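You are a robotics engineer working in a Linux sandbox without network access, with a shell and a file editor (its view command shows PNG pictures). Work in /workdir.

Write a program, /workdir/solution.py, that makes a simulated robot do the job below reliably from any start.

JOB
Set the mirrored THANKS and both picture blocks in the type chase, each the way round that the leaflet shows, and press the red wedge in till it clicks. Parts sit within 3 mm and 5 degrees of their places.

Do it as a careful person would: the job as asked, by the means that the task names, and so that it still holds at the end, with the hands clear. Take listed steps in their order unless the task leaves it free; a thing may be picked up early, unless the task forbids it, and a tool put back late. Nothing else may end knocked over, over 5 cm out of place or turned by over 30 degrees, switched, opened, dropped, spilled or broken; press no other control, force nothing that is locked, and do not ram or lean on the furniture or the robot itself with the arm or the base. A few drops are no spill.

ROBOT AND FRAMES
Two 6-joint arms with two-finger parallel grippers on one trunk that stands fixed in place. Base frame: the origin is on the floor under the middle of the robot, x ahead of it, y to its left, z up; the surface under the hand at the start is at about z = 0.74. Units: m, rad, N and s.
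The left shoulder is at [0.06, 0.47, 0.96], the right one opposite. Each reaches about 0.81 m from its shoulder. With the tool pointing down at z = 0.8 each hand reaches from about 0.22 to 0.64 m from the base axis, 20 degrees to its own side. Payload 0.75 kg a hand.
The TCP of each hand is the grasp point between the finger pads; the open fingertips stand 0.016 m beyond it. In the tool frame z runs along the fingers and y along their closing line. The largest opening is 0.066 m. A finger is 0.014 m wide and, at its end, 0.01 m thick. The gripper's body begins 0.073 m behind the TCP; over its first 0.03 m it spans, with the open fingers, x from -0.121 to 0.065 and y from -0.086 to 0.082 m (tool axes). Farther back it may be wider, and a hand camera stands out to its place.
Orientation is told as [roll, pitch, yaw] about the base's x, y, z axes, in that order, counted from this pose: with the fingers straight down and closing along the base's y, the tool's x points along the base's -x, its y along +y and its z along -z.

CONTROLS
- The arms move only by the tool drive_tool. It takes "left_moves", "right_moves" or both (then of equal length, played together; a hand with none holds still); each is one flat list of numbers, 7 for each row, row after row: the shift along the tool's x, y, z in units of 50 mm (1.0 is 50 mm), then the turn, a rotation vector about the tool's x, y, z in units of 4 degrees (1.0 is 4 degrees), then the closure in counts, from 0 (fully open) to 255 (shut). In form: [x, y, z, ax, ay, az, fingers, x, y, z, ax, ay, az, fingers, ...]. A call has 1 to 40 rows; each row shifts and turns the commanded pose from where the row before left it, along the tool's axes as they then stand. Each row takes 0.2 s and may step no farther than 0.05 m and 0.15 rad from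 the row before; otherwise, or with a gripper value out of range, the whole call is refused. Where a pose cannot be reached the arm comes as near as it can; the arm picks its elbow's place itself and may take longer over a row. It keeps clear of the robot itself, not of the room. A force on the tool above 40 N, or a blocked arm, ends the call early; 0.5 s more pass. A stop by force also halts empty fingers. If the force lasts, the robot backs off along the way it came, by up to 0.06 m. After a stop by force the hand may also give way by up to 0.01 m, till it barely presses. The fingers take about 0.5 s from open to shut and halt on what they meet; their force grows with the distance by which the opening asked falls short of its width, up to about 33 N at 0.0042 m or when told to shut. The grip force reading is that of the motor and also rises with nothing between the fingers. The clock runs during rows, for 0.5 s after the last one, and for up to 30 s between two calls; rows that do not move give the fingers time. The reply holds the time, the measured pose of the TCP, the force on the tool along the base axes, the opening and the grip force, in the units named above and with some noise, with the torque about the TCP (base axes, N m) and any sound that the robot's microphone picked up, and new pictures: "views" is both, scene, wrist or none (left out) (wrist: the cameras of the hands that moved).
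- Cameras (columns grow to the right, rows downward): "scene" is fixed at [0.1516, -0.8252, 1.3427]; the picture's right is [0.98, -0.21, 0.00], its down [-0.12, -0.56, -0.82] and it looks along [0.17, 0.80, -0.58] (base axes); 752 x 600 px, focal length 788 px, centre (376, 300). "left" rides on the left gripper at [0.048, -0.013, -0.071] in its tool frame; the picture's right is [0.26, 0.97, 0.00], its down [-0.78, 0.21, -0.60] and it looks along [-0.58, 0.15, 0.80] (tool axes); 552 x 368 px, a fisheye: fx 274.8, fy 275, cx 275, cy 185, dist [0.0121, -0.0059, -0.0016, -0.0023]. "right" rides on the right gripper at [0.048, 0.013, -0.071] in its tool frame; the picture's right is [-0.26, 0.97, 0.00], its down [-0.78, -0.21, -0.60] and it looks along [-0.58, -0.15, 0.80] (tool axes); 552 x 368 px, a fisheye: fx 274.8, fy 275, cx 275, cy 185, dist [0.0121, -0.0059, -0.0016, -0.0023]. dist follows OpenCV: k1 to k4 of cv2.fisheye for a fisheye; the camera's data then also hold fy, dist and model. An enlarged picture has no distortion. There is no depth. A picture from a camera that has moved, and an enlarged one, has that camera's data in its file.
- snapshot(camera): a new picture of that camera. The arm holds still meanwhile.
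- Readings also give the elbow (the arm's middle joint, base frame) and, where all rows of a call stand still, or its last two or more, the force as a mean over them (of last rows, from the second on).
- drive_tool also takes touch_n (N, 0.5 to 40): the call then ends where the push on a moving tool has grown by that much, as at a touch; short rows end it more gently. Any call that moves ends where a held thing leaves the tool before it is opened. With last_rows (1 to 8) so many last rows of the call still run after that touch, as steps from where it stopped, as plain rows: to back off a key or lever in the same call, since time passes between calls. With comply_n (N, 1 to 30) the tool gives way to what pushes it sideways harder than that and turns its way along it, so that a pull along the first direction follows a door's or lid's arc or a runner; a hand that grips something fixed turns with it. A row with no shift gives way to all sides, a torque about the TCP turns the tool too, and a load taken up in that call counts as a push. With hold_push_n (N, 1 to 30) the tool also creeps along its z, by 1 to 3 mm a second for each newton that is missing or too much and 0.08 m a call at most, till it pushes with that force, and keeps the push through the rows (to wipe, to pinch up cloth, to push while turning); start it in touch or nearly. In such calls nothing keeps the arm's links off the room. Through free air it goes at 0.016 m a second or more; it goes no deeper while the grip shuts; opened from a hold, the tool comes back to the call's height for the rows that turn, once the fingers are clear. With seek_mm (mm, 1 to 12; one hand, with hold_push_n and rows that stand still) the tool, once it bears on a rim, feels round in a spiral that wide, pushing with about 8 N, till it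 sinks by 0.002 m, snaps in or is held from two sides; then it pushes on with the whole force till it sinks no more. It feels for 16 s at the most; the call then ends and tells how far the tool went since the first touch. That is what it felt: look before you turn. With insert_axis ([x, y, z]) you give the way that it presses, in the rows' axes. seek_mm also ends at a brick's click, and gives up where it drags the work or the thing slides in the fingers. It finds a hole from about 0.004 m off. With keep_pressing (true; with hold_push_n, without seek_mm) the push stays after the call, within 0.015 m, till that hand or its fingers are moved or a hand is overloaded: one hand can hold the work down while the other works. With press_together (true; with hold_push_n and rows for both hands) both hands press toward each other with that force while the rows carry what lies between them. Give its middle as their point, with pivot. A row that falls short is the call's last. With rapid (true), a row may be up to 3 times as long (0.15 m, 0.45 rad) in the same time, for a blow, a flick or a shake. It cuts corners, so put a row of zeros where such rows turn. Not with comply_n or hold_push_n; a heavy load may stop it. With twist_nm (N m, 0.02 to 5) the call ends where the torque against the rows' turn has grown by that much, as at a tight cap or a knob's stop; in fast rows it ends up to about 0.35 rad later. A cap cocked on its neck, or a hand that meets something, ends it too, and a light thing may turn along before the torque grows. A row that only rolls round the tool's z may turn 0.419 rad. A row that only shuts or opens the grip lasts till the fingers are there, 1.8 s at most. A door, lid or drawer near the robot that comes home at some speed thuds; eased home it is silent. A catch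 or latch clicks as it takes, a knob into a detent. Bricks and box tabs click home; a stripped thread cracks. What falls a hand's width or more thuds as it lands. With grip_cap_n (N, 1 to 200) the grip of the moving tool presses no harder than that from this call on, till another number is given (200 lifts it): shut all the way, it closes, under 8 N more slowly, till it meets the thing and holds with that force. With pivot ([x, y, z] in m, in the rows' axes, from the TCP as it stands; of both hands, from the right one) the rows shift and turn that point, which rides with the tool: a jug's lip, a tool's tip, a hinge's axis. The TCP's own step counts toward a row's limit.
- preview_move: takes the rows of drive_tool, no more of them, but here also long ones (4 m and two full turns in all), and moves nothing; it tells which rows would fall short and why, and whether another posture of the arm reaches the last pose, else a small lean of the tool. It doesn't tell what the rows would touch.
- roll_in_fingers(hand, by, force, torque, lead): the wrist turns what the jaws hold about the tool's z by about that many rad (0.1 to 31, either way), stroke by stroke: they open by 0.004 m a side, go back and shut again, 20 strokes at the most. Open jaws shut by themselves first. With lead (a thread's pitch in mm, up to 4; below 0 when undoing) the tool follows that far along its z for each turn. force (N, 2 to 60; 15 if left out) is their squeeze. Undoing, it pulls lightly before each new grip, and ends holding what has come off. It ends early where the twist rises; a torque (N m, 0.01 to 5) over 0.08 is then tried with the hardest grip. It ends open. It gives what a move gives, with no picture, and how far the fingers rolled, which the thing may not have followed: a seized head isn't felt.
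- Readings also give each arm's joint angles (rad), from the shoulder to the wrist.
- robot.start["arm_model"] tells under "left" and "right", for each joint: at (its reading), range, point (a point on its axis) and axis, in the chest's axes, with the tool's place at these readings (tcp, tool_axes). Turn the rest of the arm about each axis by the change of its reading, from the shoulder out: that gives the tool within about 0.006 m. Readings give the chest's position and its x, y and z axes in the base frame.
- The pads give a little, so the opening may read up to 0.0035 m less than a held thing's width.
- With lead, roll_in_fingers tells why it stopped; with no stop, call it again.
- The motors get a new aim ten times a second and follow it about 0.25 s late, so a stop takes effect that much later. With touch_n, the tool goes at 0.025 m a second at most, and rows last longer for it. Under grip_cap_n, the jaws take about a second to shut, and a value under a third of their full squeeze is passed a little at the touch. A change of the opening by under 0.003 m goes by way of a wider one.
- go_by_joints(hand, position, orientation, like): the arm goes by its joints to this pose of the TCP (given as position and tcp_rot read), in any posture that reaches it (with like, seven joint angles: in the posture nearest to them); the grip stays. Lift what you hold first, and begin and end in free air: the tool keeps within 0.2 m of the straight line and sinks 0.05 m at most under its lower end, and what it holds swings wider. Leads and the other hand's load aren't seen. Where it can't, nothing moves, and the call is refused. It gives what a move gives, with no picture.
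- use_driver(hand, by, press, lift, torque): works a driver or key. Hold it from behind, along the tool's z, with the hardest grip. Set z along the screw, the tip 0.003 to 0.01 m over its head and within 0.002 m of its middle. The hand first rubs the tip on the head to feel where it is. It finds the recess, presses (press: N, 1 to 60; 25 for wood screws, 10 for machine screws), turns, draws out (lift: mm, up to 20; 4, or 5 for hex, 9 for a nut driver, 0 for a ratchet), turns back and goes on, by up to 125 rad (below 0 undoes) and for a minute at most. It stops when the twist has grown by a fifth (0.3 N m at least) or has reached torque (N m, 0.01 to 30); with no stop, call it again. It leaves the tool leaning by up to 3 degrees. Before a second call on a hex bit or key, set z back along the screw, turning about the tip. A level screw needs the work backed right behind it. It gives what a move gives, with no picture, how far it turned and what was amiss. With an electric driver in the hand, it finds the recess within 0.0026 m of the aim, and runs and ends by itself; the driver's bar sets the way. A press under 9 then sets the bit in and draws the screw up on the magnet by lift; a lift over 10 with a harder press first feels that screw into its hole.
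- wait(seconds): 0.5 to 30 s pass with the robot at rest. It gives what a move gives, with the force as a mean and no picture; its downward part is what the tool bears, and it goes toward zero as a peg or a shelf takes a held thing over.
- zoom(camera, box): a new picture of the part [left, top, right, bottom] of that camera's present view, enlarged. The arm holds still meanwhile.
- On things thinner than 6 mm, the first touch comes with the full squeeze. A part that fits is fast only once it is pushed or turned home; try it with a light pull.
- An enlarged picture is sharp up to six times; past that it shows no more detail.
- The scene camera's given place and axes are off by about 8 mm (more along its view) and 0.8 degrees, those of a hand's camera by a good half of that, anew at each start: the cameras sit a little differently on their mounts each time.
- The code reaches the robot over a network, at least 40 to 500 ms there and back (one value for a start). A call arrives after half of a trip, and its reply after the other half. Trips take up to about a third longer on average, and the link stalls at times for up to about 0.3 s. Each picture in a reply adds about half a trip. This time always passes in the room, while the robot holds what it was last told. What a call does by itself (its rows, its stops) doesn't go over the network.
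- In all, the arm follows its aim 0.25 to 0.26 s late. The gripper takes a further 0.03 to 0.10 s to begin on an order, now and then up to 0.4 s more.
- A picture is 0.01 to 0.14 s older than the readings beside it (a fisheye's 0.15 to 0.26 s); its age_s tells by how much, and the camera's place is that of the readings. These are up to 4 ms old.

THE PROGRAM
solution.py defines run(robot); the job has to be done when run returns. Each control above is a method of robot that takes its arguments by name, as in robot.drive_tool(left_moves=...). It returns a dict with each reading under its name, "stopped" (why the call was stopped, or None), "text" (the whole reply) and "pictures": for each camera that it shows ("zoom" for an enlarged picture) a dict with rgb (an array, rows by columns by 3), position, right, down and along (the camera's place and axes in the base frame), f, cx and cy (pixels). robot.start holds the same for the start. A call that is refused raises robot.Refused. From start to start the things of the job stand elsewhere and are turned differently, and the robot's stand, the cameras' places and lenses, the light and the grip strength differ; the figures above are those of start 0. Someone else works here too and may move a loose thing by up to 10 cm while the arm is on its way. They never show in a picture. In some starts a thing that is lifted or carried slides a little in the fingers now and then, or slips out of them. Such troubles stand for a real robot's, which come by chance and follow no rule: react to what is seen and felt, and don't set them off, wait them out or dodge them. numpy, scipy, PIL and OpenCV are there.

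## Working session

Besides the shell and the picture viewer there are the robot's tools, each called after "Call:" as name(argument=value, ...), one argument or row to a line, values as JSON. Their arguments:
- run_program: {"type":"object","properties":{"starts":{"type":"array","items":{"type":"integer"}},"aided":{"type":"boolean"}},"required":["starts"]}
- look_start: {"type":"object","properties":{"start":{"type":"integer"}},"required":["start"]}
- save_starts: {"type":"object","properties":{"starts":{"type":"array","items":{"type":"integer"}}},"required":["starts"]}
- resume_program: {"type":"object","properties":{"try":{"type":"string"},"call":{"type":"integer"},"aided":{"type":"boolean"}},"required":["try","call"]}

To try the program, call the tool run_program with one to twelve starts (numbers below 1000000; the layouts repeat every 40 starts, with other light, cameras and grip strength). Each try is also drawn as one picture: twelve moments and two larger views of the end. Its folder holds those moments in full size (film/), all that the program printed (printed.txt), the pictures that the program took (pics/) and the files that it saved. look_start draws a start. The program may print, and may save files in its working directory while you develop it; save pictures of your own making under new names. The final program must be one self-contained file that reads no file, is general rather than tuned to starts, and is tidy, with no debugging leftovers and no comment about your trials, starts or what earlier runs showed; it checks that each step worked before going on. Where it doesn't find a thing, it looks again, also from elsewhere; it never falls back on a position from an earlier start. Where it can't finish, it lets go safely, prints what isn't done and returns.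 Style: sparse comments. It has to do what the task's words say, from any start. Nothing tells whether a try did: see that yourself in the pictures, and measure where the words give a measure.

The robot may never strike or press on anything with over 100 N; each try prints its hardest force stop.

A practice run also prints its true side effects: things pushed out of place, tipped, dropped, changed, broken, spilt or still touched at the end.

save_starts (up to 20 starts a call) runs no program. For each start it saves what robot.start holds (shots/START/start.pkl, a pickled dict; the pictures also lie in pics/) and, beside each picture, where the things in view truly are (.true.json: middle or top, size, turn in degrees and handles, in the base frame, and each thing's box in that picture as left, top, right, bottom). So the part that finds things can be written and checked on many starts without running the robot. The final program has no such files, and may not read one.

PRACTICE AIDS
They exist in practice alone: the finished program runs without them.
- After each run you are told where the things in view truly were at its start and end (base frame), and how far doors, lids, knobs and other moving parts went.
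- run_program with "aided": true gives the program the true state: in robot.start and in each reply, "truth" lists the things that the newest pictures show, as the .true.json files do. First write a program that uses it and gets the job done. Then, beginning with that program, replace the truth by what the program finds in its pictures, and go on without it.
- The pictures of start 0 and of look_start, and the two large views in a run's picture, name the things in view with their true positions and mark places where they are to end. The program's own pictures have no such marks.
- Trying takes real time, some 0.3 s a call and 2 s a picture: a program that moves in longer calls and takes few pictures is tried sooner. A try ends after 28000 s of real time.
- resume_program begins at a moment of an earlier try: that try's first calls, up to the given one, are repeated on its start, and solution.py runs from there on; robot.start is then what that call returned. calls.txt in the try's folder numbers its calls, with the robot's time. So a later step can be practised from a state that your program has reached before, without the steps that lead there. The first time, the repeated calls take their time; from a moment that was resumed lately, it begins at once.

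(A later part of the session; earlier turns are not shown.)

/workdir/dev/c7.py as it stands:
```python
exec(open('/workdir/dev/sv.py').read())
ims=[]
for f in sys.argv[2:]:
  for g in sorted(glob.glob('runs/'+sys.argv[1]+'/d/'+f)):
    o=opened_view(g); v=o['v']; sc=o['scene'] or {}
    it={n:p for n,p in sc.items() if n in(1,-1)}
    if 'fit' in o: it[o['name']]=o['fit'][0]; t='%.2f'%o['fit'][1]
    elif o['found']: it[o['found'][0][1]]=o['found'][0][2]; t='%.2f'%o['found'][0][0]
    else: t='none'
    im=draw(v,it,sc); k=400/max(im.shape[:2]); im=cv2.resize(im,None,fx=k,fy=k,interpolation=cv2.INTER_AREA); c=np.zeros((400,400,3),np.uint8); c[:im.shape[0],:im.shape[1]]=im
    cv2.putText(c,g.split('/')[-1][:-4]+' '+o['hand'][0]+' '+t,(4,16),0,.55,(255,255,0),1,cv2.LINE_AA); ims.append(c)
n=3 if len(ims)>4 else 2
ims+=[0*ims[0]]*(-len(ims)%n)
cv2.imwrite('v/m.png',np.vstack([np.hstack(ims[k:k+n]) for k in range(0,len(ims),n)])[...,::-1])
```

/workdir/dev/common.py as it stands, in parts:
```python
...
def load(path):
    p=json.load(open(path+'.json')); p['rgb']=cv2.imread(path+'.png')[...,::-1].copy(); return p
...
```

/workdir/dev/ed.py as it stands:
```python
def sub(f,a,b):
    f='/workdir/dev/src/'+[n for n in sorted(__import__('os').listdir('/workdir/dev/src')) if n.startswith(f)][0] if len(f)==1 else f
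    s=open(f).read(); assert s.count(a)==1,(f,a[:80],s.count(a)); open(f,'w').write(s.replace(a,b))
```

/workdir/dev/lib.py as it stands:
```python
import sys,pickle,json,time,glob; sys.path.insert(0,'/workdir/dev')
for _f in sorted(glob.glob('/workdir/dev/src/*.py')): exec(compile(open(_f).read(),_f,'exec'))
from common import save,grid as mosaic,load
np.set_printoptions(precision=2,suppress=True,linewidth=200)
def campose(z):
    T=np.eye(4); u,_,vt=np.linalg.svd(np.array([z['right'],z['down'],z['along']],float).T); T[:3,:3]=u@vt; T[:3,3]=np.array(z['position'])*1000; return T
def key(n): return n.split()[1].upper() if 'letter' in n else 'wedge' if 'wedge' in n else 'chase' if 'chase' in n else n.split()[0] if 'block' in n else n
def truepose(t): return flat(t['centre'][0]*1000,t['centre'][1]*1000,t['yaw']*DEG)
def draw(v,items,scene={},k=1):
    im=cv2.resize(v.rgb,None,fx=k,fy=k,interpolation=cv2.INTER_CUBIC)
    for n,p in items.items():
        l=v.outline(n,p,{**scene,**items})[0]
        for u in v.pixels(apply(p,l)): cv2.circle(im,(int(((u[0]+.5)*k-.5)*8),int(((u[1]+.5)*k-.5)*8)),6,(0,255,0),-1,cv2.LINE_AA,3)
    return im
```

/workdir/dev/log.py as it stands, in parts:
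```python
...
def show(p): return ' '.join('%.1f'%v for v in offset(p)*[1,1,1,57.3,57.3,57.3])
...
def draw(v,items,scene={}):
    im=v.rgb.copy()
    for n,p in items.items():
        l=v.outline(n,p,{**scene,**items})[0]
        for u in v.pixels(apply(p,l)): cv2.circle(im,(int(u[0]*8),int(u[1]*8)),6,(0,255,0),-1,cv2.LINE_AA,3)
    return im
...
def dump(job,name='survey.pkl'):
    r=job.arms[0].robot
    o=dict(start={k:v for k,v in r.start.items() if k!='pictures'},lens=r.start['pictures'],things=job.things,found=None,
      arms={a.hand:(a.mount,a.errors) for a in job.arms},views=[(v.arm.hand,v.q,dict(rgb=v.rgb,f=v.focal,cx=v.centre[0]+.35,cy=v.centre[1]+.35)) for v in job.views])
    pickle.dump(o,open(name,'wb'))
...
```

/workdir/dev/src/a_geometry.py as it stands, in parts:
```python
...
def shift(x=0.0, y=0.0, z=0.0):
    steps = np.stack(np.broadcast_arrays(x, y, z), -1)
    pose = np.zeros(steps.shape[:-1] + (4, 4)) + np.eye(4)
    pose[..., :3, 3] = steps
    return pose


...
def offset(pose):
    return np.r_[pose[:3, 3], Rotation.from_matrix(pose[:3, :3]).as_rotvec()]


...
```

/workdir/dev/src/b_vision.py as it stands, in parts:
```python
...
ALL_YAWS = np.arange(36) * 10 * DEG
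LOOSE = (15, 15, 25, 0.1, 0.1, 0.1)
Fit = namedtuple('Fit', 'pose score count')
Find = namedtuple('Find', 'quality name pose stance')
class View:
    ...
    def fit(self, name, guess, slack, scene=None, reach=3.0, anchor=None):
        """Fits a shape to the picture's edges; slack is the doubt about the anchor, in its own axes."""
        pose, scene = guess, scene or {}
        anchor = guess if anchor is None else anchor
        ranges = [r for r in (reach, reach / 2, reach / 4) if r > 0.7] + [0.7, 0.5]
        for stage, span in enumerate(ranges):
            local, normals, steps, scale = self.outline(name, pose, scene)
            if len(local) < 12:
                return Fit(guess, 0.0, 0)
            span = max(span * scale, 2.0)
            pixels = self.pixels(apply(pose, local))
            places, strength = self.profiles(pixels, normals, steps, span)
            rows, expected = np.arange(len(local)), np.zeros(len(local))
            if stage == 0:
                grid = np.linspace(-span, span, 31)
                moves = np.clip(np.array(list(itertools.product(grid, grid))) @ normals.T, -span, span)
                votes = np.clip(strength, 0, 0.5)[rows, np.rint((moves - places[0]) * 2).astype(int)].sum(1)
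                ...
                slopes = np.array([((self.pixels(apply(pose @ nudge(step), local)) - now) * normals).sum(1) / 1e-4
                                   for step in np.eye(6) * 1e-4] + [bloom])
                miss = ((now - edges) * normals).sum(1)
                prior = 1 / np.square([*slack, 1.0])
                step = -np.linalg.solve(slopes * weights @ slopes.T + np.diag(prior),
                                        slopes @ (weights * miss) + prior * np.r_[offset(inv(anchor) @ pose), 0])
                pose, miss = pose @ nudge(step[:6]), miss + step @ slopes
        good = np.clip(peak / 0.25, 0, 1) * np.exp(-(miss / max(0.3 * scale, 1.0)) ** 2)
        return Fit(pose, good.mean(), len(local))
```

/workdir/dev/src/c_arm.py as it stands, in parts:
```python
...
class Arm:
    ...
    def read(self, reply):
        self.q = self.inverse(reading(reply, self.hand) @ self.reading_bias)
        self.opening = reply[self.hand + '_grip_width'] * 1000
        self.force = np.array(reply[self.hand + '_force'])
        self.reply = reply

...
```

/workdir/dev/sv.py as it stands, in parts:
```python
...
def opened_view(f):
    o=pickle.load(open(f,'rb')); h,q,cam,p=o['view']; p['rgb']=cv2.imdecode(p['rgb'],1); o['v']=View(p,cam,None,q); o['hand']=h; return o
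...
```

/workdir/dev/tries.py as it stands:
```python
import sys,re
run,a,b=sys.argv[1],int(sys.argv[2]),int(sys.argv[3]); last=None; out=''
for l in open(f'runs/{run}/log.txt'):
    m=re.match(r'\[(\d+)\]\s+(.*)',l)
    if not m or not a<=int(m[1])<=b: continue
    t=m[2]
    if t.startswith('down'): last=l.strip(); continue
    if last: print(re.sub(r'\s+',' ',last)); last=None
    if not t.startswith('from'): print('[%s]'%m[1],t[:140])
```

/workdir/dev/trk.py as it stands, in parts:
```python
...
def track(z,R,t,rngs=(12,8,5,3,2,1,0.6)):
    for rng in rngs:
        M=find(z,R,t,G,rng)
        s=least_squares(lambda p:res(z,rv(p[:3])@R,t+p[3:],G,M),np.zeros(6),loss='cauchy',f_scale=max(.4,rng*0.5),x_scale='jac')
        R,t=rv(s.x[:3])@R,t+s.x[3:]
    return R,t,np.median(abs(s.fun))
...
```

```bash
cd /workdir && cat > dev/c12.py <<'E'
import pickle,glob,numpy as np,sys
np.set_printoptions(precision=2,suppress=True,linewidth=200)
fs=[f for f in sorted(sum([glob.glob('runs/%s*/track.pkl'%a) for a in sys.argv[1:]],[])) if 'start7' not in f]
runs=[pickle.load(open(f,'rb')) for f in fs]
for g,gb,decay,tv in [(0,0,1,1),(.4,0,.5,1),(.4,.05,.5,1),(.4,.1,.5,1),(.3,.1,.5,1),(.3,.2,.5,1),(.2,.1,.8,1),(.3,.1,.7,1),(.3,.1,.7,0),(.3,.2,.7,0),(.3,.3,.7,0)]:
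    rows={}; B=[]
    for T in runs:
        for h in ('right','left'):
            trim=np.zeros(6); band=np.zeros(6)
            for t in T:
                if t['hand']!=h or not t['ok']: continue
                w=[x for x in t['who'] if x not in('_','spy','follow','<lambda>')]
                k='/'.join(w[-2:]); e=t['q']-t['target']
                if abs(e).max()>0.06 or 'pull' in w: continue
                if w[-1]=='travel': trim*=decay
                e=e+trim+band*t['heading']
                rows.setdefault(k,[]).append(t['J']@e)
                if w[-1]=='travel' or k in('take_hold/go','hover/go','let_go/go'):
                    trim-=g*e
                    if tv or w[-1]!='travel': band-=gb*e*t['heading']
            B.append(band*1000)
    print(g,gb,decay,tv,*[ (k,np.sqrt((np.array(rows[k])**2).mean(0))) for k in ('take_hold/travel','take_hold/go','hover/go')], np.mean(B,0),np.std(B,0))
E
python dev/c12.py 026 025
```

```text
0 0 1 1 ('take_hold/travel', array([1.59, 1.42, 1.79])) ('take_hold/go', array([1.41, 1.27, 2.25])) ('hover/go', array([1.62, 1.43, 2.7 ])) [0. 0. 0. 0. 0. 0.] [0. 0. 0. 0. 0. 0.]
0.4 0 0.5 1 ('take_hold/travel', array([1.55, 1.35, 1.52])) ('take_hold/go', array([1.21, 1.11, 2.02])) ('hover/go', array([1.31, 1.23, 2.15])) [0. 0. 0. 0. 0. 0.] [0. 0. 0. 0. 0. 0.]
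0.4 0.05 0.5 1 ('take_hold/travel', array([1.42, 1.24, 1.63])) ('take_hold/go', array([1.13, 1.11, 1.86])) ('hover/go', array([1.27, 1.17, 2.1 ])) [-1.62  0.36  1.5   0.41  0.06 -0.18] [1.71 1.88 2.22 1.69 1.15 2.07]
0.4 0.1 0.5 1 ('take_hold/travel', array([1.47, 1.27, 1.71])) ('take_hold/go', array([1.21, 1.2 , 1.88])) ('hover/go', array([1.35, 1.22, 2.16])) [-1.77  0.71  1.8   0.66  0.13 -0.29] [1.8  2.12 2.87 2.49 1.65 2.73]
0.3 0.1 0.5 1 ('take_hold/travel', array([1.46, 1.27, 1.71])) ('take_hold/go', array([1.23, 1.21, 1.91])) ('hover/go', array([1.36, 1.22, 2.19])) [-1.71  0.72  1.92  0.69  0.19 -0.24] [1.81 2.18 2.92 2.48 1.62 2.71]
0.3 0.2 0.5 1 ('take_hold/travel', array([1.58, 1.36, 1.88])) ('take_hold/go', array([1.33, 1.34, 1.99])) ('hover/go', array([1.45, 1.31, 2.28])) [-1.84  1.17  2.31  0.99  0.21 -0.44] [1.97 2.76 3.94 3.64 2.29 3.61]
0.2 0.1 0.8 1 ('take_hold/travel', array([1.48, 1.28, 1.64])) ('take_hold/go', array([1.28, 1.23, 1.89])) ('hover/go', array([1.41, 1.21, 2.24])) [-1.69  0.74  1.9   0.65  0.17 -0.2 ] [1.83 2.02 2.64 2.47 1.57 2.69]
0.3 0.1 0.7 1 ('take_hold/travel', array([1.48, 1.28, 1.67])) ('take_hold/go', array([1.24, 1.2 , 1.86])) ('hover/go', array([1.37, 1.21, 2.19])) [-1.74  0.73  1.82  0.64  0.12 -0.25] [1.82 2.03 2.69 2.48 1.63 2.72]
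0.3 0.1 0.7 0 ('take_hold/travel', array([1.61, 1.29, 1.68])) ('take_hold/go', array([1.15, 1.1 , 1.76])) ('hover/go', array([1.28, 1.18, 2.12])) [-0.51  1.39  0.62 -0.04  0.19  0.12] [0.57 1.31 1.49 0.76 1.12 1.09]
0.3 0.2 0.7 0 ('take_hold/travel', array([1.69, 1.33, 1.87])) ('take_hold/go', array([1.21, 1.16, 1.81])) ('hover/go', array([1.34, 1.23, 2.21])) [-0.59  1.68  0.69 -0.15  0.1  -0.02] [0.67 1.75 2.15 1.1  1.67 1.53]
0.3 0.3 0.7 0 ('take_hold/travel', array([1.76, 1.39, 2.05])) ('take_hold/go', array([1.3 , 1.23, 1.88])) ('hover/go', array([1.4 , 1.3 , 2.31])) [-0.61  1.89  0.66 -0.25 -0.02 -0.14] [0.76 2.13 2.78 1.42 2.23 1.94]
```

```bash
cd /workdir && python - <<'E'
import pickle,glob,numpy as np
np.set_printoptions(precision=1,suppress=True,linewidth=200)
for f in sorted(glob.glob('runs/02[56]*/track.pkl')):
    for t in pickle.load(open(f,'rb')):
        w=[x for x in t['who'] if x not in('_','spy','follow','<lambda>')]
        if 'pull' in w and w[-1]!='travel': print(f[5:-10],t['call'],t['hand'],w[-3:],'err',t['J']@(t['q']-t['target']),(t['q']-t['target'])*1000,'move',t['J']@(t['target']-t['q0']),t['force'])
E
python dev/tries.py 026_start14 150 235 | cut -c1-150 | head -60
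```

```text
025_start1 60 left ['take_hold', 'travel', 'park'] err [0.2 0.4 3.3] [-2.6 -8.4 -5.4  0.7  1.1 -6.5] move [-470.5  126.2 -196.3] [ 3.  -0.3  1.4]
025_start1 63 right ['pull', 'take_hold', 'go'] err [ 0.2 -0.   0.2] [-0.2  2.6 -6.5 -1.4  6.3  0.8] move [  0.8  -0.1 -18.6] [0.7 0.  1.9]
025_start1 64 right ['pull', 'take_hold', 'go'] err [-0.2 -0.7 -0.8] [ 0.8  3.1 -4.8 -5.9  5.9  4.6] move [ -0.4  -0.2 -17.2] [-2.3 -1.5  3.1]
025_start1 67 right ['step', 'pull', 'go'] err [5.  2.3 0.4] [  1.3   0.6  -0.5  -2.8 -25.3  -3. ] move [-36.8 -26.6  -0.3] [13.2  8.7 -6.3]
025_start1 68 right ['pull', 'let_go', 'relax'] err [-0.5 -0.4  0. ] [-0.5  0.  -0.4  0.3  3.7 -4.5] move [0. 0. 0.] [-1.8 -1.6 -2.3]
025_start1 70 right ['pull', 'let_go', 'go'] err [-0.4 -0.3 -2.1] [ 0.1  2.8  2.3  0.2 -3.9 -1.2] move [-1.7 -0.6 40.9] [-0.4  0.7 -2.4]
026_start5 79 right ['take_hold', 'travel', 'park'] err [-1.1 -0.   0.8] [ -2.4 -13.    6.    2.   -5.5   1.2] move [-306.4  -99.6   39.3] [ 0.1  0.4 -2.3]
026_start5 82 left ['pull', 'take_hold', 'go'] err [ 2.3 -1.4  2.6] [ -0.6   3.1 -14.3  -1.1   4.9   3.1] move [ -0.8   4.  -19.2] [ 0.4 -1.8  2.3]
026_start5 83 left ['pull', 'take_hold', 'go'] err [ 1.2 -0.1  1.6] [ -0.9   2.4 -11.1  -3.5   9.1   4.4] move [ -2.6   1.6 -19.6] [-0.5  1.2  1.8]
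026_start5 86 left ['step', 'pull', 'go'] err [18.6 11.2  0.8] [-30.8   7.6 -18.4 -11.1  -3.8   6.2] move [-46.3   4.1  -0.4] [14.9 -7.2 -6.5]
026_start5 87 left ['pull', 'let_go', 'relax'] err [-0.1 -0.1  0.1] [-0.3 -0.7  1.6  2.9 -1.5 -2.5] move [0. 0. 0.] [-3.4  1.9 -3.3]
026_start5 89 left ['pull', 'let_go', 'go'] err [ 0.2 -1.1 -0.6] [ 0.3  4.2 -5.   3.   0.9 -8. ] move [-0.6  0.3 41.3] [ 0.7 -0.4 -1.7]
026_start5 96 right ['take_hold', 'travel', 'park'] err [-0.5 -0.2  1.9] [ -3.4 -10.9   1.    2.   -2.7  -3.7] move [-335.9 -168.9  -72.1] [3.4 0.4 1.7]
026_start5 99 left ['pull', 'take_hold', 'go'] err [ 1.2 -1.5  3.1] [ 0.6 -1.5 -7.3 -0.8  3.2 -6. ] move [ -0.3   2.3 -20.5] [ 0.6 -0.7  1.1]
026_start5 100 left ['pull', 'take_hold', 'go'] err [ 2.3 -1.   3. ] [ 0.1 -2.1 -6.1 -4.2 -0.1 -4.4] move [ -1.4   1.7 -20.1] [1.2 0.2 1.5]
026_start5 103 left ['step', 'pull', 'go'] err [26.6 17.4  0.6] [-48.6   8.4 -19.1 -15.7  -3.1  11.6] move [-56.4  -8.5   0.1] [15.  -5.6 -5.3]
026_start5 104 left ['pull', 'let_go', 'relax'] err [-0.2 -0.   0.2] [-0.1  1.4 -4.1 -0.2  6.3  0.3] move [0. 0. 0.] [-2.1  1.1 -3.7]
026_start5 106 left ['pull', 'let_go', 'go'] err [-0.5 -0.6 -1.1] [ -0.2   9.7 -16.1   1.7  17.3  -4.2] move [-0.9  1.6 41. ] [-0.7 -0.2 -3.5]
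026_start5 113 right ['take_hold', 'travel', 'park'] err [ 0.2 -2.1  1.6] [-11.5  -9.5   1.    1.1  -5.2  -5.9] move [-311.6 -173.2  -44.7] [ 3.1 -1.1  2.5]
026_start5 116 left ['pull', 'take_hold', 'go'] err [ 0.2 -0.9  2.2] [ 1.6 -1.7 -4.7 -4.   4.3 -1.4] move [ -0.2   1.2 -20.1] [-0.6  0.6  1. ]
026_start5 117 left ['pull', 'take_hold', 'go'] err [ 0.5 -0.3  1.5] [ 0.4 -0.4 -5.3 -4.2  5.3 -2.5] move [ -0.4   1.2 -19.2] [-0.8  0.4  2.3]
026_start5 120 left ['step', 'pull', 'go'] err [ 4.1 13.3 -1.4] [-19.9  -5.2   8.9  -7.2  22.4  -9. ] move [  8.2 -28.7  -0.4] [-16.5  18.3   6.1]
026_start5 121 left ['pull', 'let_go', 'relax'] err [-0.3  0.2  0.2] [-0.2 -1.6  2.5  0.8  0.  -0.8] move [0. 0. 0.] [-1.1  0.4  1.6]
026_start5 123 left ['pull', 'let_go', 'go'] err [ 0.1 -1.  -0.5] [ -1.1  12.8 -23.3   4.2  16.4  -5.5] move [-0.3  1.5 40.8] [ 3.6 -4.5 -3.1]
026_start5 373 left ['pull', 'take_hold', 'go'] err [0.1 0.1 3.8] [ -0.3 -10.    7.3   2.5  -2.3  -8.4] move [ -0.3  -2.4 -23.6] [-5.2  3.8  3.1]
026_start5 374 left ['pull', 'take_hold', 'go'] err [ 5.4 -8.  21.2] [  2.7 -27.  -10.8  10.7   0.3  -8.6] move [  0.2  -0.2 -21. ] [-5.2  4.7 12.1]
026_start5 380 left ['take_hold', 'travel', 'park'] err [-0.2  0.5  2.1] [ 0.2 -3.9 -4.6 -2.1  3.5 -6.1] move [-470.6  290.7   34.6] [-0.5 -0.3 -3.2]
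026_start5 383 right ['pull', 'take_hold', 'go'] err [1.7 2.2 3.4] [  1.3   4.6 -19.9  -4.3   7.4   2.8] move [ -2.4   3.1 -17.3] [-7.  -8.1  2.4]
026_start5 384 right ['pull', 'take_hold', 'go'] err [ 4.8  6.  19.8] [ -0.3 -18.6 -21.7   3.8   8.9  -0.1] move [ -1.5  -2.  -20.5] [-2.6 -3.6 12.6]
026_start5 390 right ['take_hold', 'travel', 'park'] err [-1.6  0.2  3.3] [  6.9 -11.5  -3.4  -5.2   5.9   7.9] move [-536.5 -239.9 -100.8] [ 0.4  0.5 -2.3]
026_start5 393 left ['pull', 'take_hold', 'go'] err [ 1.3 -0.9  3.3] [-1.1 -3.9 -2.2  3.5  1.6 -8.6] move [  2.9   0.1 -21.9] [-4.4  3.4  2.3]
026_start5 394 left ['pull', 'take_hold', 'go'] err [ 5.9 -5.4 19.8] [ -0.8 -28.   -5.4  10.3   0.  -10.7] move [ -1.    0.8 -20.5] [-6.1  8.1 15.6]
[151] identify [ 274. -105.] [('N', 0.81, -4), ('N', 0.81, 176)] 3.1 -0.1 1.0 0.0 -0.0 -0.0
[155] opening 29.0 0.8 0.0 2.2 0.0 -0.0 0.0
[159] fit N 0.89 117 moved 0.1 -0.0 -0.1 0.0 0.3 0.1
[159] fit chase 0.52 413 moved 0.6 3.3 0.6 0.1 -0.0 -0.2
[161] fit N 0.89 131 moved -0.0 -0.0 -0.0 0.0 0.1 0.0
[161] fit chase 0.55 315 moved 0.1 -0.2 0.3 -0.0 -0.0 -0.0
[169] down -1.0 0.2 7.6 -0.1 0.3 -0.1 [-1. -3.6 4.4]
[171] fit N 0.90 132 moved 0.0 -0.0 -0.1 -0.0 -0.0 0.0
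[171] fit chase 0.56 315 moved -0.4 -0.0 -0.2 0.0 -0.0 0.0
[175] down -1.1 0.2 8.2 0.1 0.4 0.0 [-2.9 -5. 3.1]
[177] fit N 0.92 131 moved -0.0 0.0 0.0 0.0 0.0 0.0
[177] fit chase 0.55 292 moved -0.1 0.1 -0.2 0.0 0.0 0.0
[182] down -1.3 0.4 7.9 0.0 0.3 -0.1 [-1.4 -3.5 3.2]
[184] fit N 0.91 133 moved 0.0 -0.0 0.0 0.0 -0.1 0.0
[184] fit chase 0.54 299 moved 0.2 -0.2 0.2 0.0 -0.0 -0.0
[188] down -2.7 0.9 8.0 -0.0 0.6 -0.4 [1.8 1.8 4.7]
[190] fit N 0.90 133 moved 0.0 -0.0 -0.0 0.0 -0.0 0.0
[190] fit chase 0.54 311 moved -0.1 0.1 -0.0 0.0 0.0 0.0
[196] down -1.0 0.6 7.5 -0.1 0.3 -0.4 [-1.3 -2.9 6.1]
[198] fit N 0.90 135 moved 0.1 -0.0 -0.1 -0.0 -0.2 0.0
[198] fit chase 0.57 296 moved 0.2 -0.2 0.0 -0.0 -0.0 -0.1
[202] down -1.3 0.8 8.1 0.0 0.3 -0.1 [-0.4 -2.3 3.2]
[204] fit N 0.90 135 moved -0.0 0.0 0.0 -0.0 -0.0 0.0
[204] fit chase 0.53 305 moved -0.1 0.4 0.1 -0.0 -0.1 -0.0
[211] down -1.1 -0.1 7.6 -0.2 0.2 -0.1 [-1. -1.9 3.2]
[213] fit N 0.89 136 moved 0.1 -0.0 -0.1 -0.0 -0.1 0.0
[213] fit chase 0.55 299 moved 0.0 -0.0 -0.1 -0.0 0.0 0.1
[217] down -2.0 0.2 8.4 0.0 0.5 -0.1 [0.3 1.5 2. ]
[219] fit N 0.91 134 moved -0.1 -0.0 0.0 0.0 0.3 0.0
[219] fit chase 0.54 302 moved -0.1 -0.1 -0.3 0.0 -0.0 0.0
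[219] TROUBLE the N does not go into its pocket
[223] fit N 0.92 141 moved -0.3 0.0 -3.6 0.0 -3.6 0.0
[228] down 0.1 -0.8 4.8 0.0 0.1 -0.2 [-1. -2. 4.1]
[231] MOVE N 0.0 l q0 t10 from [379.  56.] cpu 121
[235] identify [379.  56.] [('N', 0.68, -150), ('N', 0.68, 30)] 1.8 -1.6 0.3 0.0 0.0 -0.0
```

```bash
cd /workdir && python dev/c7.py 026_start14 '0161_fit_chase*' '0161_fit_N*' && cp v/m.png v/m1.png && python dev/c7.py 026_start5 '0124_fit_chase*' '0136_fit_chase*' '0147_fit_chase*' '0161_fit_chase*' '0217_fit_chase*' '0219_fit_chase*'; python - <<'E'
exec(open('/workdir/dev/sv.py').read())
o=opened_view('runs/026_start14/d/0161_fit_chase.pkl'); v=o['v']; sc=o['scene']
im=draw(v,{'chase':o['fit'][0],'N':sc['N']},sc); cv2.imwrite('v/m2.png',im[...,::-1]); print(im.shape)
E
```

```text
(552, 552, 3)
```

View /workdir/v/m2.png

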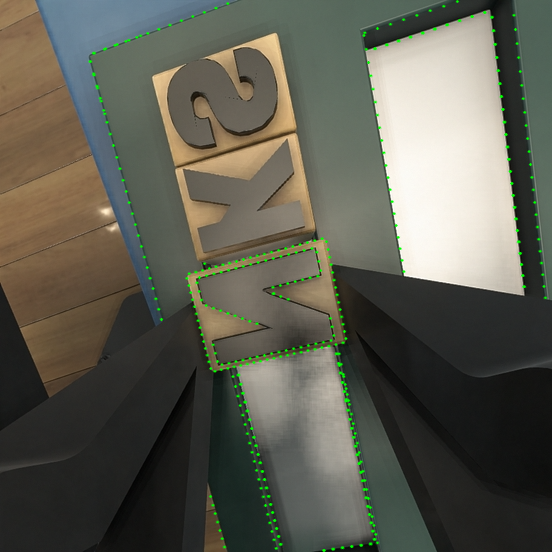

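View /workdir/v/m.png

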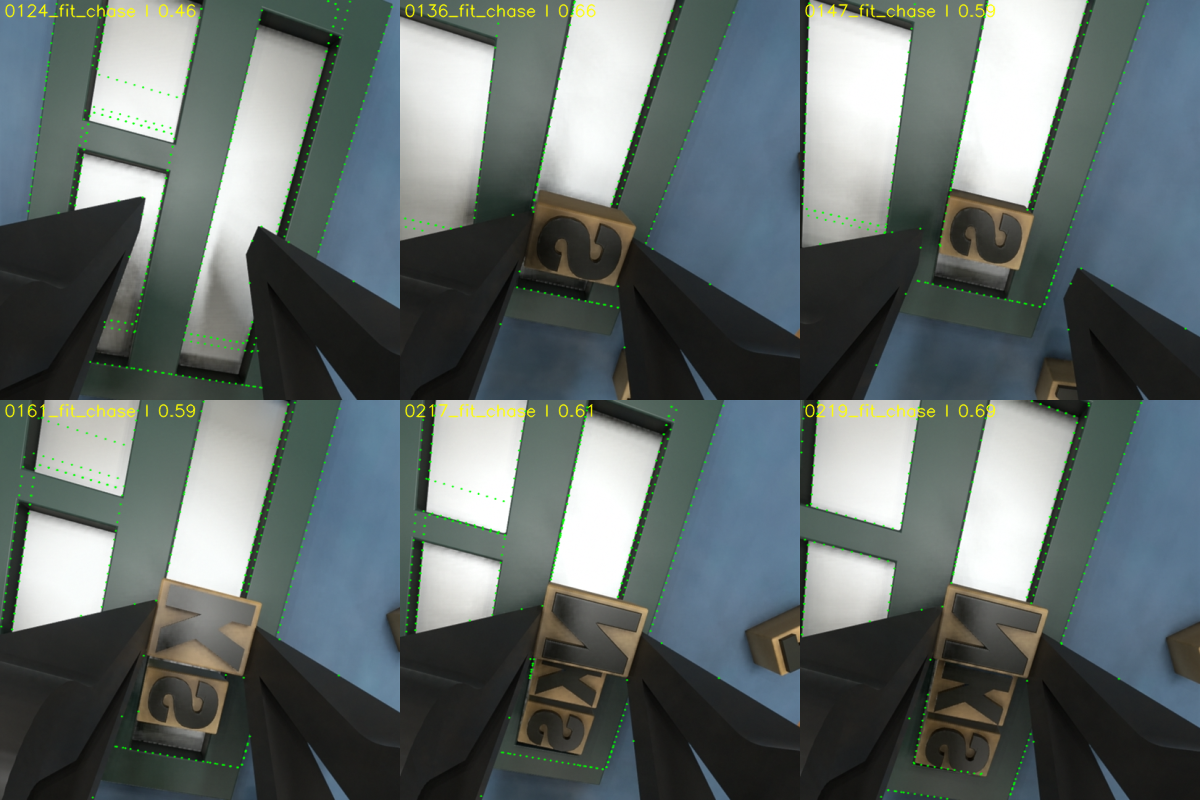

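```bash
cd /workdir && python - <<'E'
exec(open('/workdir/dev/sv.py').read())
ims=[]
for c in ('0159','0161'):
    o=opened_view('runs/026_start14/d/%s_fit_chase.pkl'%c); v=o['v']; sc=o['scene']; p0=o['fit'][0]
    print('N in chase',show(inv(p0)@sc['N']))
    for slack in ((5,5,2,.004,.004,.03),(5,5,5,.02,.02,.03),(15,15,25,.1,.1,.1)):
        for dx in (0,-3,3):
            f=v.fit('chase',p0@shift(dx),slack,sc,anchor=o['anchor']); print(c,slack,dx,'%.2f'%f.score,f.count,show(inv(p0)@f.pose),'|',show(inv(f.pose)@sc['N']))
    ims.append(draw(v,{'chase':f.pose,'N':sc['N']},sc))
cv2.imwrite('v/m2.png',np.hstack([cv2.resize(i,(650,650)) for i in ims])[...,::-1])
E
```

```text
Traceback (most recent call last):
  File "<stdin>", line 5, in <module>
NameError: name 'show' is not defined
```

View /workdir/v/m2.png

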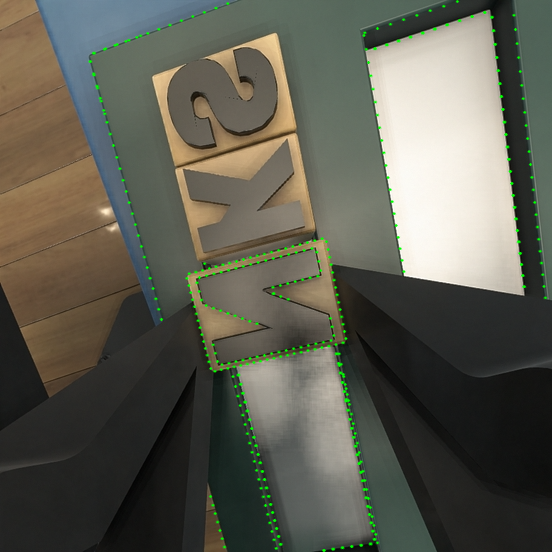

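```bash
cd /workdir && cat >> dev/sv.py <<'E'
def show(p): return ' '.join('%.1f'%v for v in offset(p)*[1,1,1,57.3,57.3,57.3])
E
python - <<'E'
exec(open('/workdir/dev/sv.py').read())
ims=[]
for c in ('0159','0161'):
    o=opened_view('runs/026_start14/d/%s_fit_chase.pkl'%c); v=o['v']; sc=o['scene']; p0=o['fit'][0]
    print('N in chase',show(inv(p0)@sc['N']))
    for slack in ((5,5,2,.004,.004,.03),(5,5,5,.02,.02,.03),(15,15,25,.1,.1,.1)):
        for dx in (0,-3,3):
            f=v.fit('chase',p0@shift(dx),slack,sc,anchor=o['anchor']); print(c,slack,dx,'%.2f'%f.score,f.count,show(inv(p0)@f.pose),'|',show(inv(f.pose)@sc['N']))
    ims.append(draw(v,{'chase':f.pose,'N':sc['N']},sc))
cv2.imwrite('v/m2.png',np.hstack([cv2.resize(i,(650,650)) for i in ims])[...,::-1])
E
```

```text
N in chase -15.2 -29.7 38.8 -0.2 0.7 0.2
0159 (5, 5, 2, 0.004, 0.004, 0.03) 0 0.52 413 -0.0 -0.0 -0.0 -0.0 -0.0 0.0 | -15.2 -29.7 38.8 -0.2 0.7 0.2
0159 (5, 5, 2, 0.004, 0.004, 0.03) -3 0.50 412 -0.4 -0.1 0.3 -0.1 -0.1 -0.1 | -14.8 -29.7 38.5 -0.1 0.8 0.3
0159 (5, 5, 2, 0.004, 0.004, 0.03) 3 0.49 412 -0.3 -0.0 0.2 -0.1 -0.1 -0.0 | -14.8 -29.7 38.5 -0.1 0.8 0.2
0159 (5, 5, 5, 0.02, 0.02, 0.03) 0 0.58 413 -0.3 -0.1 0.2 0.7 -0.3 -0.0 | -14.7 -29.2 39.0 -0.9 0.9 0.2
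0159 (5, 5, 5, 0.02, 0.02, 0.03) -3 0.58 413 -0.3 -0.1 0.2 0.7 -0.3 -0.0 | -14.7 -29.2 39.0 -0.9 0.9 0.2
0159 (5, 5, 5, 0.02, 0.02, 0.03) 3 0.58 413 -0.3 -0.1 0.2 0.7 -0.3 -0.0 | -14.7 -29.2 39.0 -0.9 0.9 0.2
0159 (15, 15, 25, 0.1, 0.1, 0.1) 0 0.58 414 -0.3 -0.1 0.2 0.7 -0.3 -0.0 | -14.7 -29.2 39.0 -0.9 1.0 0.2
0159 (15, 15, 25, 0.1, 0.1, 0.1) -3 0.58 414 -0.3 -0.1 0.2 0.7 -0.3 -0.0 | -14.7 -29.2 39.0 -0.9 1.0 0.2
0159 (15, 15, 25, 0.1, 0.1, 0.1) 3 0.58 414 -0.3 -0.1 0.2 0.7 -0.3 -0.0 | -14.7 -29.2 39.0 -0.9 1.0 0.2
N in chase -13.8 -25.5 22.3 -0.1 0.3 0.1
0161 (5, 5, 2, 0.004, 0.004, 0.03) 0 0.53 321 -0.3 0.0 -0.3 0.0 -0.0 0.1 | -13.6 -25.5 22.6 -0.1 0.3 -0.0
0161 (5, 5, 2, 0.004, 0.004, 0.03) -3 0.54 316 -0.0 0.0 -0.0 -0.0 -0.0 0.0 | -13.8 -25.6 22.3 -0.1 0.4 0.1
0161 (5, 5, 2, 0.004, 0.004, 0.03) 3 0.51 308 2.9 -0.1 0.1 -0.0 -0.0 -0.1 | -16.7 -25.5 22.2 -0.1 0.4 0.2
0161 (5, 5, 5, 0.02, 0.02, 0.03) 0 0.70 291 -0.4 -0.2 0.2 0.6 -0.3 -0.0 | -13.3 -25.1 22.4 -0.7 0.6 0.1
0161 (5, 5, 5, 0.02, 0.02, 0.03) -3 0.70 292 -0.4 -0.2 0.2 0.6 -0.3 -0.0 | -13.3 -25.1 22.4 -0.7 0.6 0.1
0161 (5, 5, 5, 0.02, 0.02, 0.03) 3 0.59 285 2.9 -0.1 0.0 0.7 -0.1 -0.0 | -16.7 -25.2 22.6 -0.8 0.4 0.1
0161 (15, 15, 25, 0.1, 0.1, 0.1) 0 0.70 292 -0.4 -0.2 0.3 0.7 -0.3 -0.0 | -13.3 -25.1 22.4 -0.8 0.7 0.1
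0161 (15, 15, 25, 0.1, 0.1, 0.1) -3 0.70 292 -0.4 -0.2 0.3 0.7 -0.3 -0.0 | -13.3 -25.1 22.4 -0.8 0.7 0.1
0161 (15, 15, 25, 0.1, 0.1, 0.1) 3 0.59 285 3.0 -0.1 0.0 0.8 -0.1 -0.0 | -16.7 -25.1 22.7 -0.9 0.4 0.1
```

```bash
cd /workdir && python - <<'E'
exec(open('dev/ed.py').read())
sub('b',"Fit = namedtuple('Fit', 'pose score count')","Fit = namedtuple('Fit', 'pose score count worst')")
sub('b',"return Fit(guess, 0.0, 0)","return Fit(guess, 0.0, 0, 0.0)")
sub('b',"""        return Fit(pose, good.mean(), len(local))""","""        # A fit that has slid along its long edges still scores well, but not on the edges across them.
        across = (normals @ np.array([np.cos(ALL_YAWS), np.sin(ALL_YAWS)])) ** 6
        return Fit(pose, good.mean(), len(local), ((good @ across + 1) / (across.sum(0) + 2)).min())""")
E
cat dev/lib.py | head -20; cat > dev/c13.py <<'E'
exec(open('/workdir/dev/sv.py').read())
from multiprocessing import Pool
fs=sorted(glob.glob('runs/02[56]*/d/*fit_chase.pkl'))[::2]
def one(f):
    o=opened_view(f); v=o['v']; p0=o['fit'][0]; r=[]
    for slack in ((5,5,2,.004,.004,.03),(5,5,3,.008,.008,.03),(5,5,4,.015,.015,.03)):
        x=v.fit('chase',p0,slack,o['scene'],anchor=o['anchor']); r.append([x.score,x.worst,x.count,*offset(inv(o['anchor'])@x.pose)])
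    return r
with Pool(2) as p: Rr=np.array(p.map(one,fs))
pickle.dump((fs,Rr),open('/tmp/c13.pkl','wb'))
np.set_printoptions(precision=3,suppress=True,linewidth=200)
for k in range(3): print(np.percentile(Rr[:,k,0],[2,5,10,25,50]),np.percentile(Rr[:,k,1],[2,5,10,25,50]),Rr[:,k,3:].std(0))
for i in np.argsort(Rr[:,2,1])[:36]: print(fs[i][5:],Rr[i,:,0].round(2),Rr[i,:,1].round(2),Rr[i,2,2])
E
time python dev/c13.py
```

```text
import sys,pickle,json,time,glob; sys.path.insert(0,'/workdir/dev')
for _f in sorted(glob.glob('/workdir/dev/src/*.py')): exec(compile(open(_f).read(),_f,'exec'))
from common import save,grid as mosaic,load
np.set_printoptions(precision=2,suppress=True,linewidth=200)
def campose(z):
    T=np.eye(4); u,_,vt=np.linalg.svd(np.array([z['right'],z['down'],z['along']],float).T); T[:3,:3]=u@vt; T[:3,3]=np.array(z['position'])*1000; return T
def key(n): return n.split()[1].upper() if 'letter' in n else 'wedge' if 'wedge' in n else 'chase' if 'chase' in n else n.split()[0] if 'block' in n else n
def truepose(t): return flat(t['centre'][0]*1000,t['centre'][1]*1000,t['yaw']*DEG)
def draw(v,items,scene={},k=1):
    im=cv2.resize(v.rgb,None,fx=k,fy=k,interpolation=cv2.INTER_CUBIC)
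    for n,p in items.items():
        l=v.outline(n,p,{**scene,**items})[0]
        for u in v.pixels(apply(p,l)): cv2.circle(im,(int(((u[0]+.5)*k-.5)*8),int(((u[1]+.5)*k-.5)*8)),6,(0,255,0),-1,cv2.LINE_AA,3)
    return im
[0.498 0.548 0.588 0.643 0.705] [0.095 0.257 0.43  0.525 0.613] [1.21  0.721 0.632 0.001 0.001 0.003]
[0.529 0.558 0.601 0.664 0.733] [0.091 0.291 0.438 0.548 0.639] [1.206 0.726 0.627 0.003 0.002 0.003]
[0.535 0.577 0.618 0.69  0.747] [0.089 0.333 0.455 0.552 0.661] [1.212 0.707 0.641 0.005 0.004 0.004]
026_start5/d/0107_fit_chase.pkl [0.03 0.03 0.06] [0.03 0.02 0.05] 436.0
026_start9/d/0448_fit_chase.pkl [0.64 0.66 0.64] [0.06 0.06 0.06] 94.0
026_start9/d/0458_fit_chase.pkl [0.64 0.64 0.63] [0.07 0.07 0.07] 94.0
025_start12/d/0089_fit_chase.pkl [0.62 0.63 0.64] [0.09 0.09 0.09] 273.0
025_start12/d/0074_fit_chase.pkl [0.67 0.67 0.67] [0.08 0.08 0.09] 307.0
026_start5/d/0090_fit_chase.pkl [0.16 0.17 0.16] [0.09 0.09 0.09] 513.0
026_start5/d/0124_fit_chase.pkl [0.46 0.51 0.52] [0.1  0.09 0.09] 461.0
026_start5/d/0159_fit_chase.pkl [0.6  0.54 0.57] [0.1 0.1 0.1] 309.0
026_start5/d/0170_fit_chase.pkl [0.5  0.54 0.6 ] [0.14 0.14 0.13] 309.0
026_start5/d/0207_fit_chase.pkl [0.57 0.58 0.6 ] [0.15 0.15 0.15] 345.0
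026_start5/d/0182_fit_chase.pkl [0.57 0.6  0.65] [0.15 0.15 0.15] 324.0
026_start5/d/0136_fit_chase.pkl [0.6  0.61 0.64] [0.17 0.16 0.16] 219.0
026_start14/d/0403_fit_chase.pkl [0.44 0.44 0.47] [0.23 0.23 0.24] 237.0
026_start15/d/0305_fit_chase.pkl [0.6  0.6  0.62] [0.29 0.29 0.29] 129.0
026_start8/d/0381_fit_chase.pkl [0.62 0.62 0.64] [0.31 0.31 0.32] 137.0
026_start9/d/0551_fit_chase.pkl [0.54 0.54 0.54] [0.35 0.35 0.35] 135.0
026_start9/d/0395_fit_chase.pkl [0.66 0.66 0.71] [0.3  0.31 0.36] 85.0
026_start13/d/0248_fit_chase.pkl [0.54 0.55 0.55] [0.37 0.37 0.37] 326.0
025_start3/d/0245_fit_chase.pkl [0.56 0.56 0.55] [0.42 0.41 0.41] 182.0
025_start3/d/0344_fit_chase.pkl [0.49 0.54 0.53] [0.39 0.41 0.41] 133.0
026_start2/d/0118_fit_chase.pkl [0.75 0.75 0.74] [0.4  0.43 0.41] 281.0
026_start13/d/0231_fit_chase.pkl [0.62 0.62 0.61] [0.43 0.43 0.42] 320.0
025_start1/d/0432_fit_chase.pkl [0.59 0.59 0.59] [0.42 0.43 0.43] 133.0
026_start2/d/0308_fit_chase.pkl [0.51 0.57 0.55] [0.43 0.44 0.43] 218.0
026_start2/d/0323_fit_chase.pkl [0.5 0.5 0.5] [0.45 0.45 0.44] 194.0
026_start8/d/0435_fit_chase.pkl [0.66 0.65 0.65] [0.45 0.44 0.44] 298.0
026_start14/d/0481_fit_chase.pkl [0.58 0.59 0.59] [0.42 0.43 0.44] 158.0
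025_start3/d/0336_fit_chase.pkl [0.54 0.53 0.54] [0.43 0.44 0.45] 157.0
026_start8/d/0354_fit_chase.pkl [0.68 0.67 0.69] [0.44 0.43 0.45] 176.0
026_start14/d/0341_fit_chase.pkl [0.68 0.69 0.64] [0.58 0.58 0.46] 345.0
026_start8/d/0292_fit_chase.pkl [0.63 0.62 0.73] [0.52 0.55 0.46] 193.0
026_start2/d/0270_fit_chase.pkl [0.66 0.66 0.67] [0.45 0.44 0.46] 200.0
025_start3/d/0238_fit_chase.pkl [0.62 0.62 0.62] [0.46 0.46 0.46] 231.0
026_start14/d/0354_fit_chase.pkl [0.6  0.61 0.6 ] [0.5  0.47 0.46] 384.0
026_start14/d/0105_fit_chase.pkl [0.56 0.57 0.59] [0.44 0.45 0.47] 200.0
026_start6/d/0347_fit_chase.pkl [0.69 0.7  0.7 ] [0.48 0.49 0.48] 285.0
real	1m36.029s
user	3m5.360s
sys	0m1.946s
```

```bash
cd /workdir && python dev/c7.py '' ../026_start9/d/0448_fit_chase* 2>/dev/null; cat > dev/c14.py <<'E'
exec(open('/workdir/dev/sv.py').read())
ims=[]
for a in sys.argv[1:]:
    run,pat=a.split(':')
    for g in sorted(glob.glob('runs/'+run+'/d/'+pat+'*')):
        o=opened_view(g); v=o['v']; sc=o['scene'] or {}
        it={}
        if 'fit' in o: it[o['name']]=o['fit'][0]; t='%.2f'%o['fit'][1]
        elif o['found']: it[o['found'][0][1]]=o['found'][0][2]; t='%.2f'%o['found'][0][0]
        else: t='none'
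        im=draw(v,it,sc); k=400/max(im.shape[:2]); im=cv2.resize(im,None,fx=k,fy=k,interpolation=cv2.INTER_AREA); c=np.zeros((400,400,3),np.uint8); c[:im.shape[0],:im.shape[1]]=im
        cv2.putText(c,run[4:]+' '+g.split('/')[-1][:-4]+' '+o['hand'][0]+' '+t,(4,16),0,.5,(255,255,0),1,cv2.LINE_AA); ims.append(c)
n=3 if len(ims)>4 else 2
ims+=[0*ims[0]]*(-len(ims)%n)
cv2.imwrite('v/m.png',np.vstack([np.hstack(ims[k:k+n]) for k in range(0,len(ims),n)])[...,::-1])
E
python dev/c14.py 026_start9:0448_fit_ch 025_start12:0074_fit_ch 026_start14:0403_fit_ch 026_start15:0305_fit_ch 026_start8:0381_fit_ch 026_start9:0551_fit_ch
```

```text
(no output)
```

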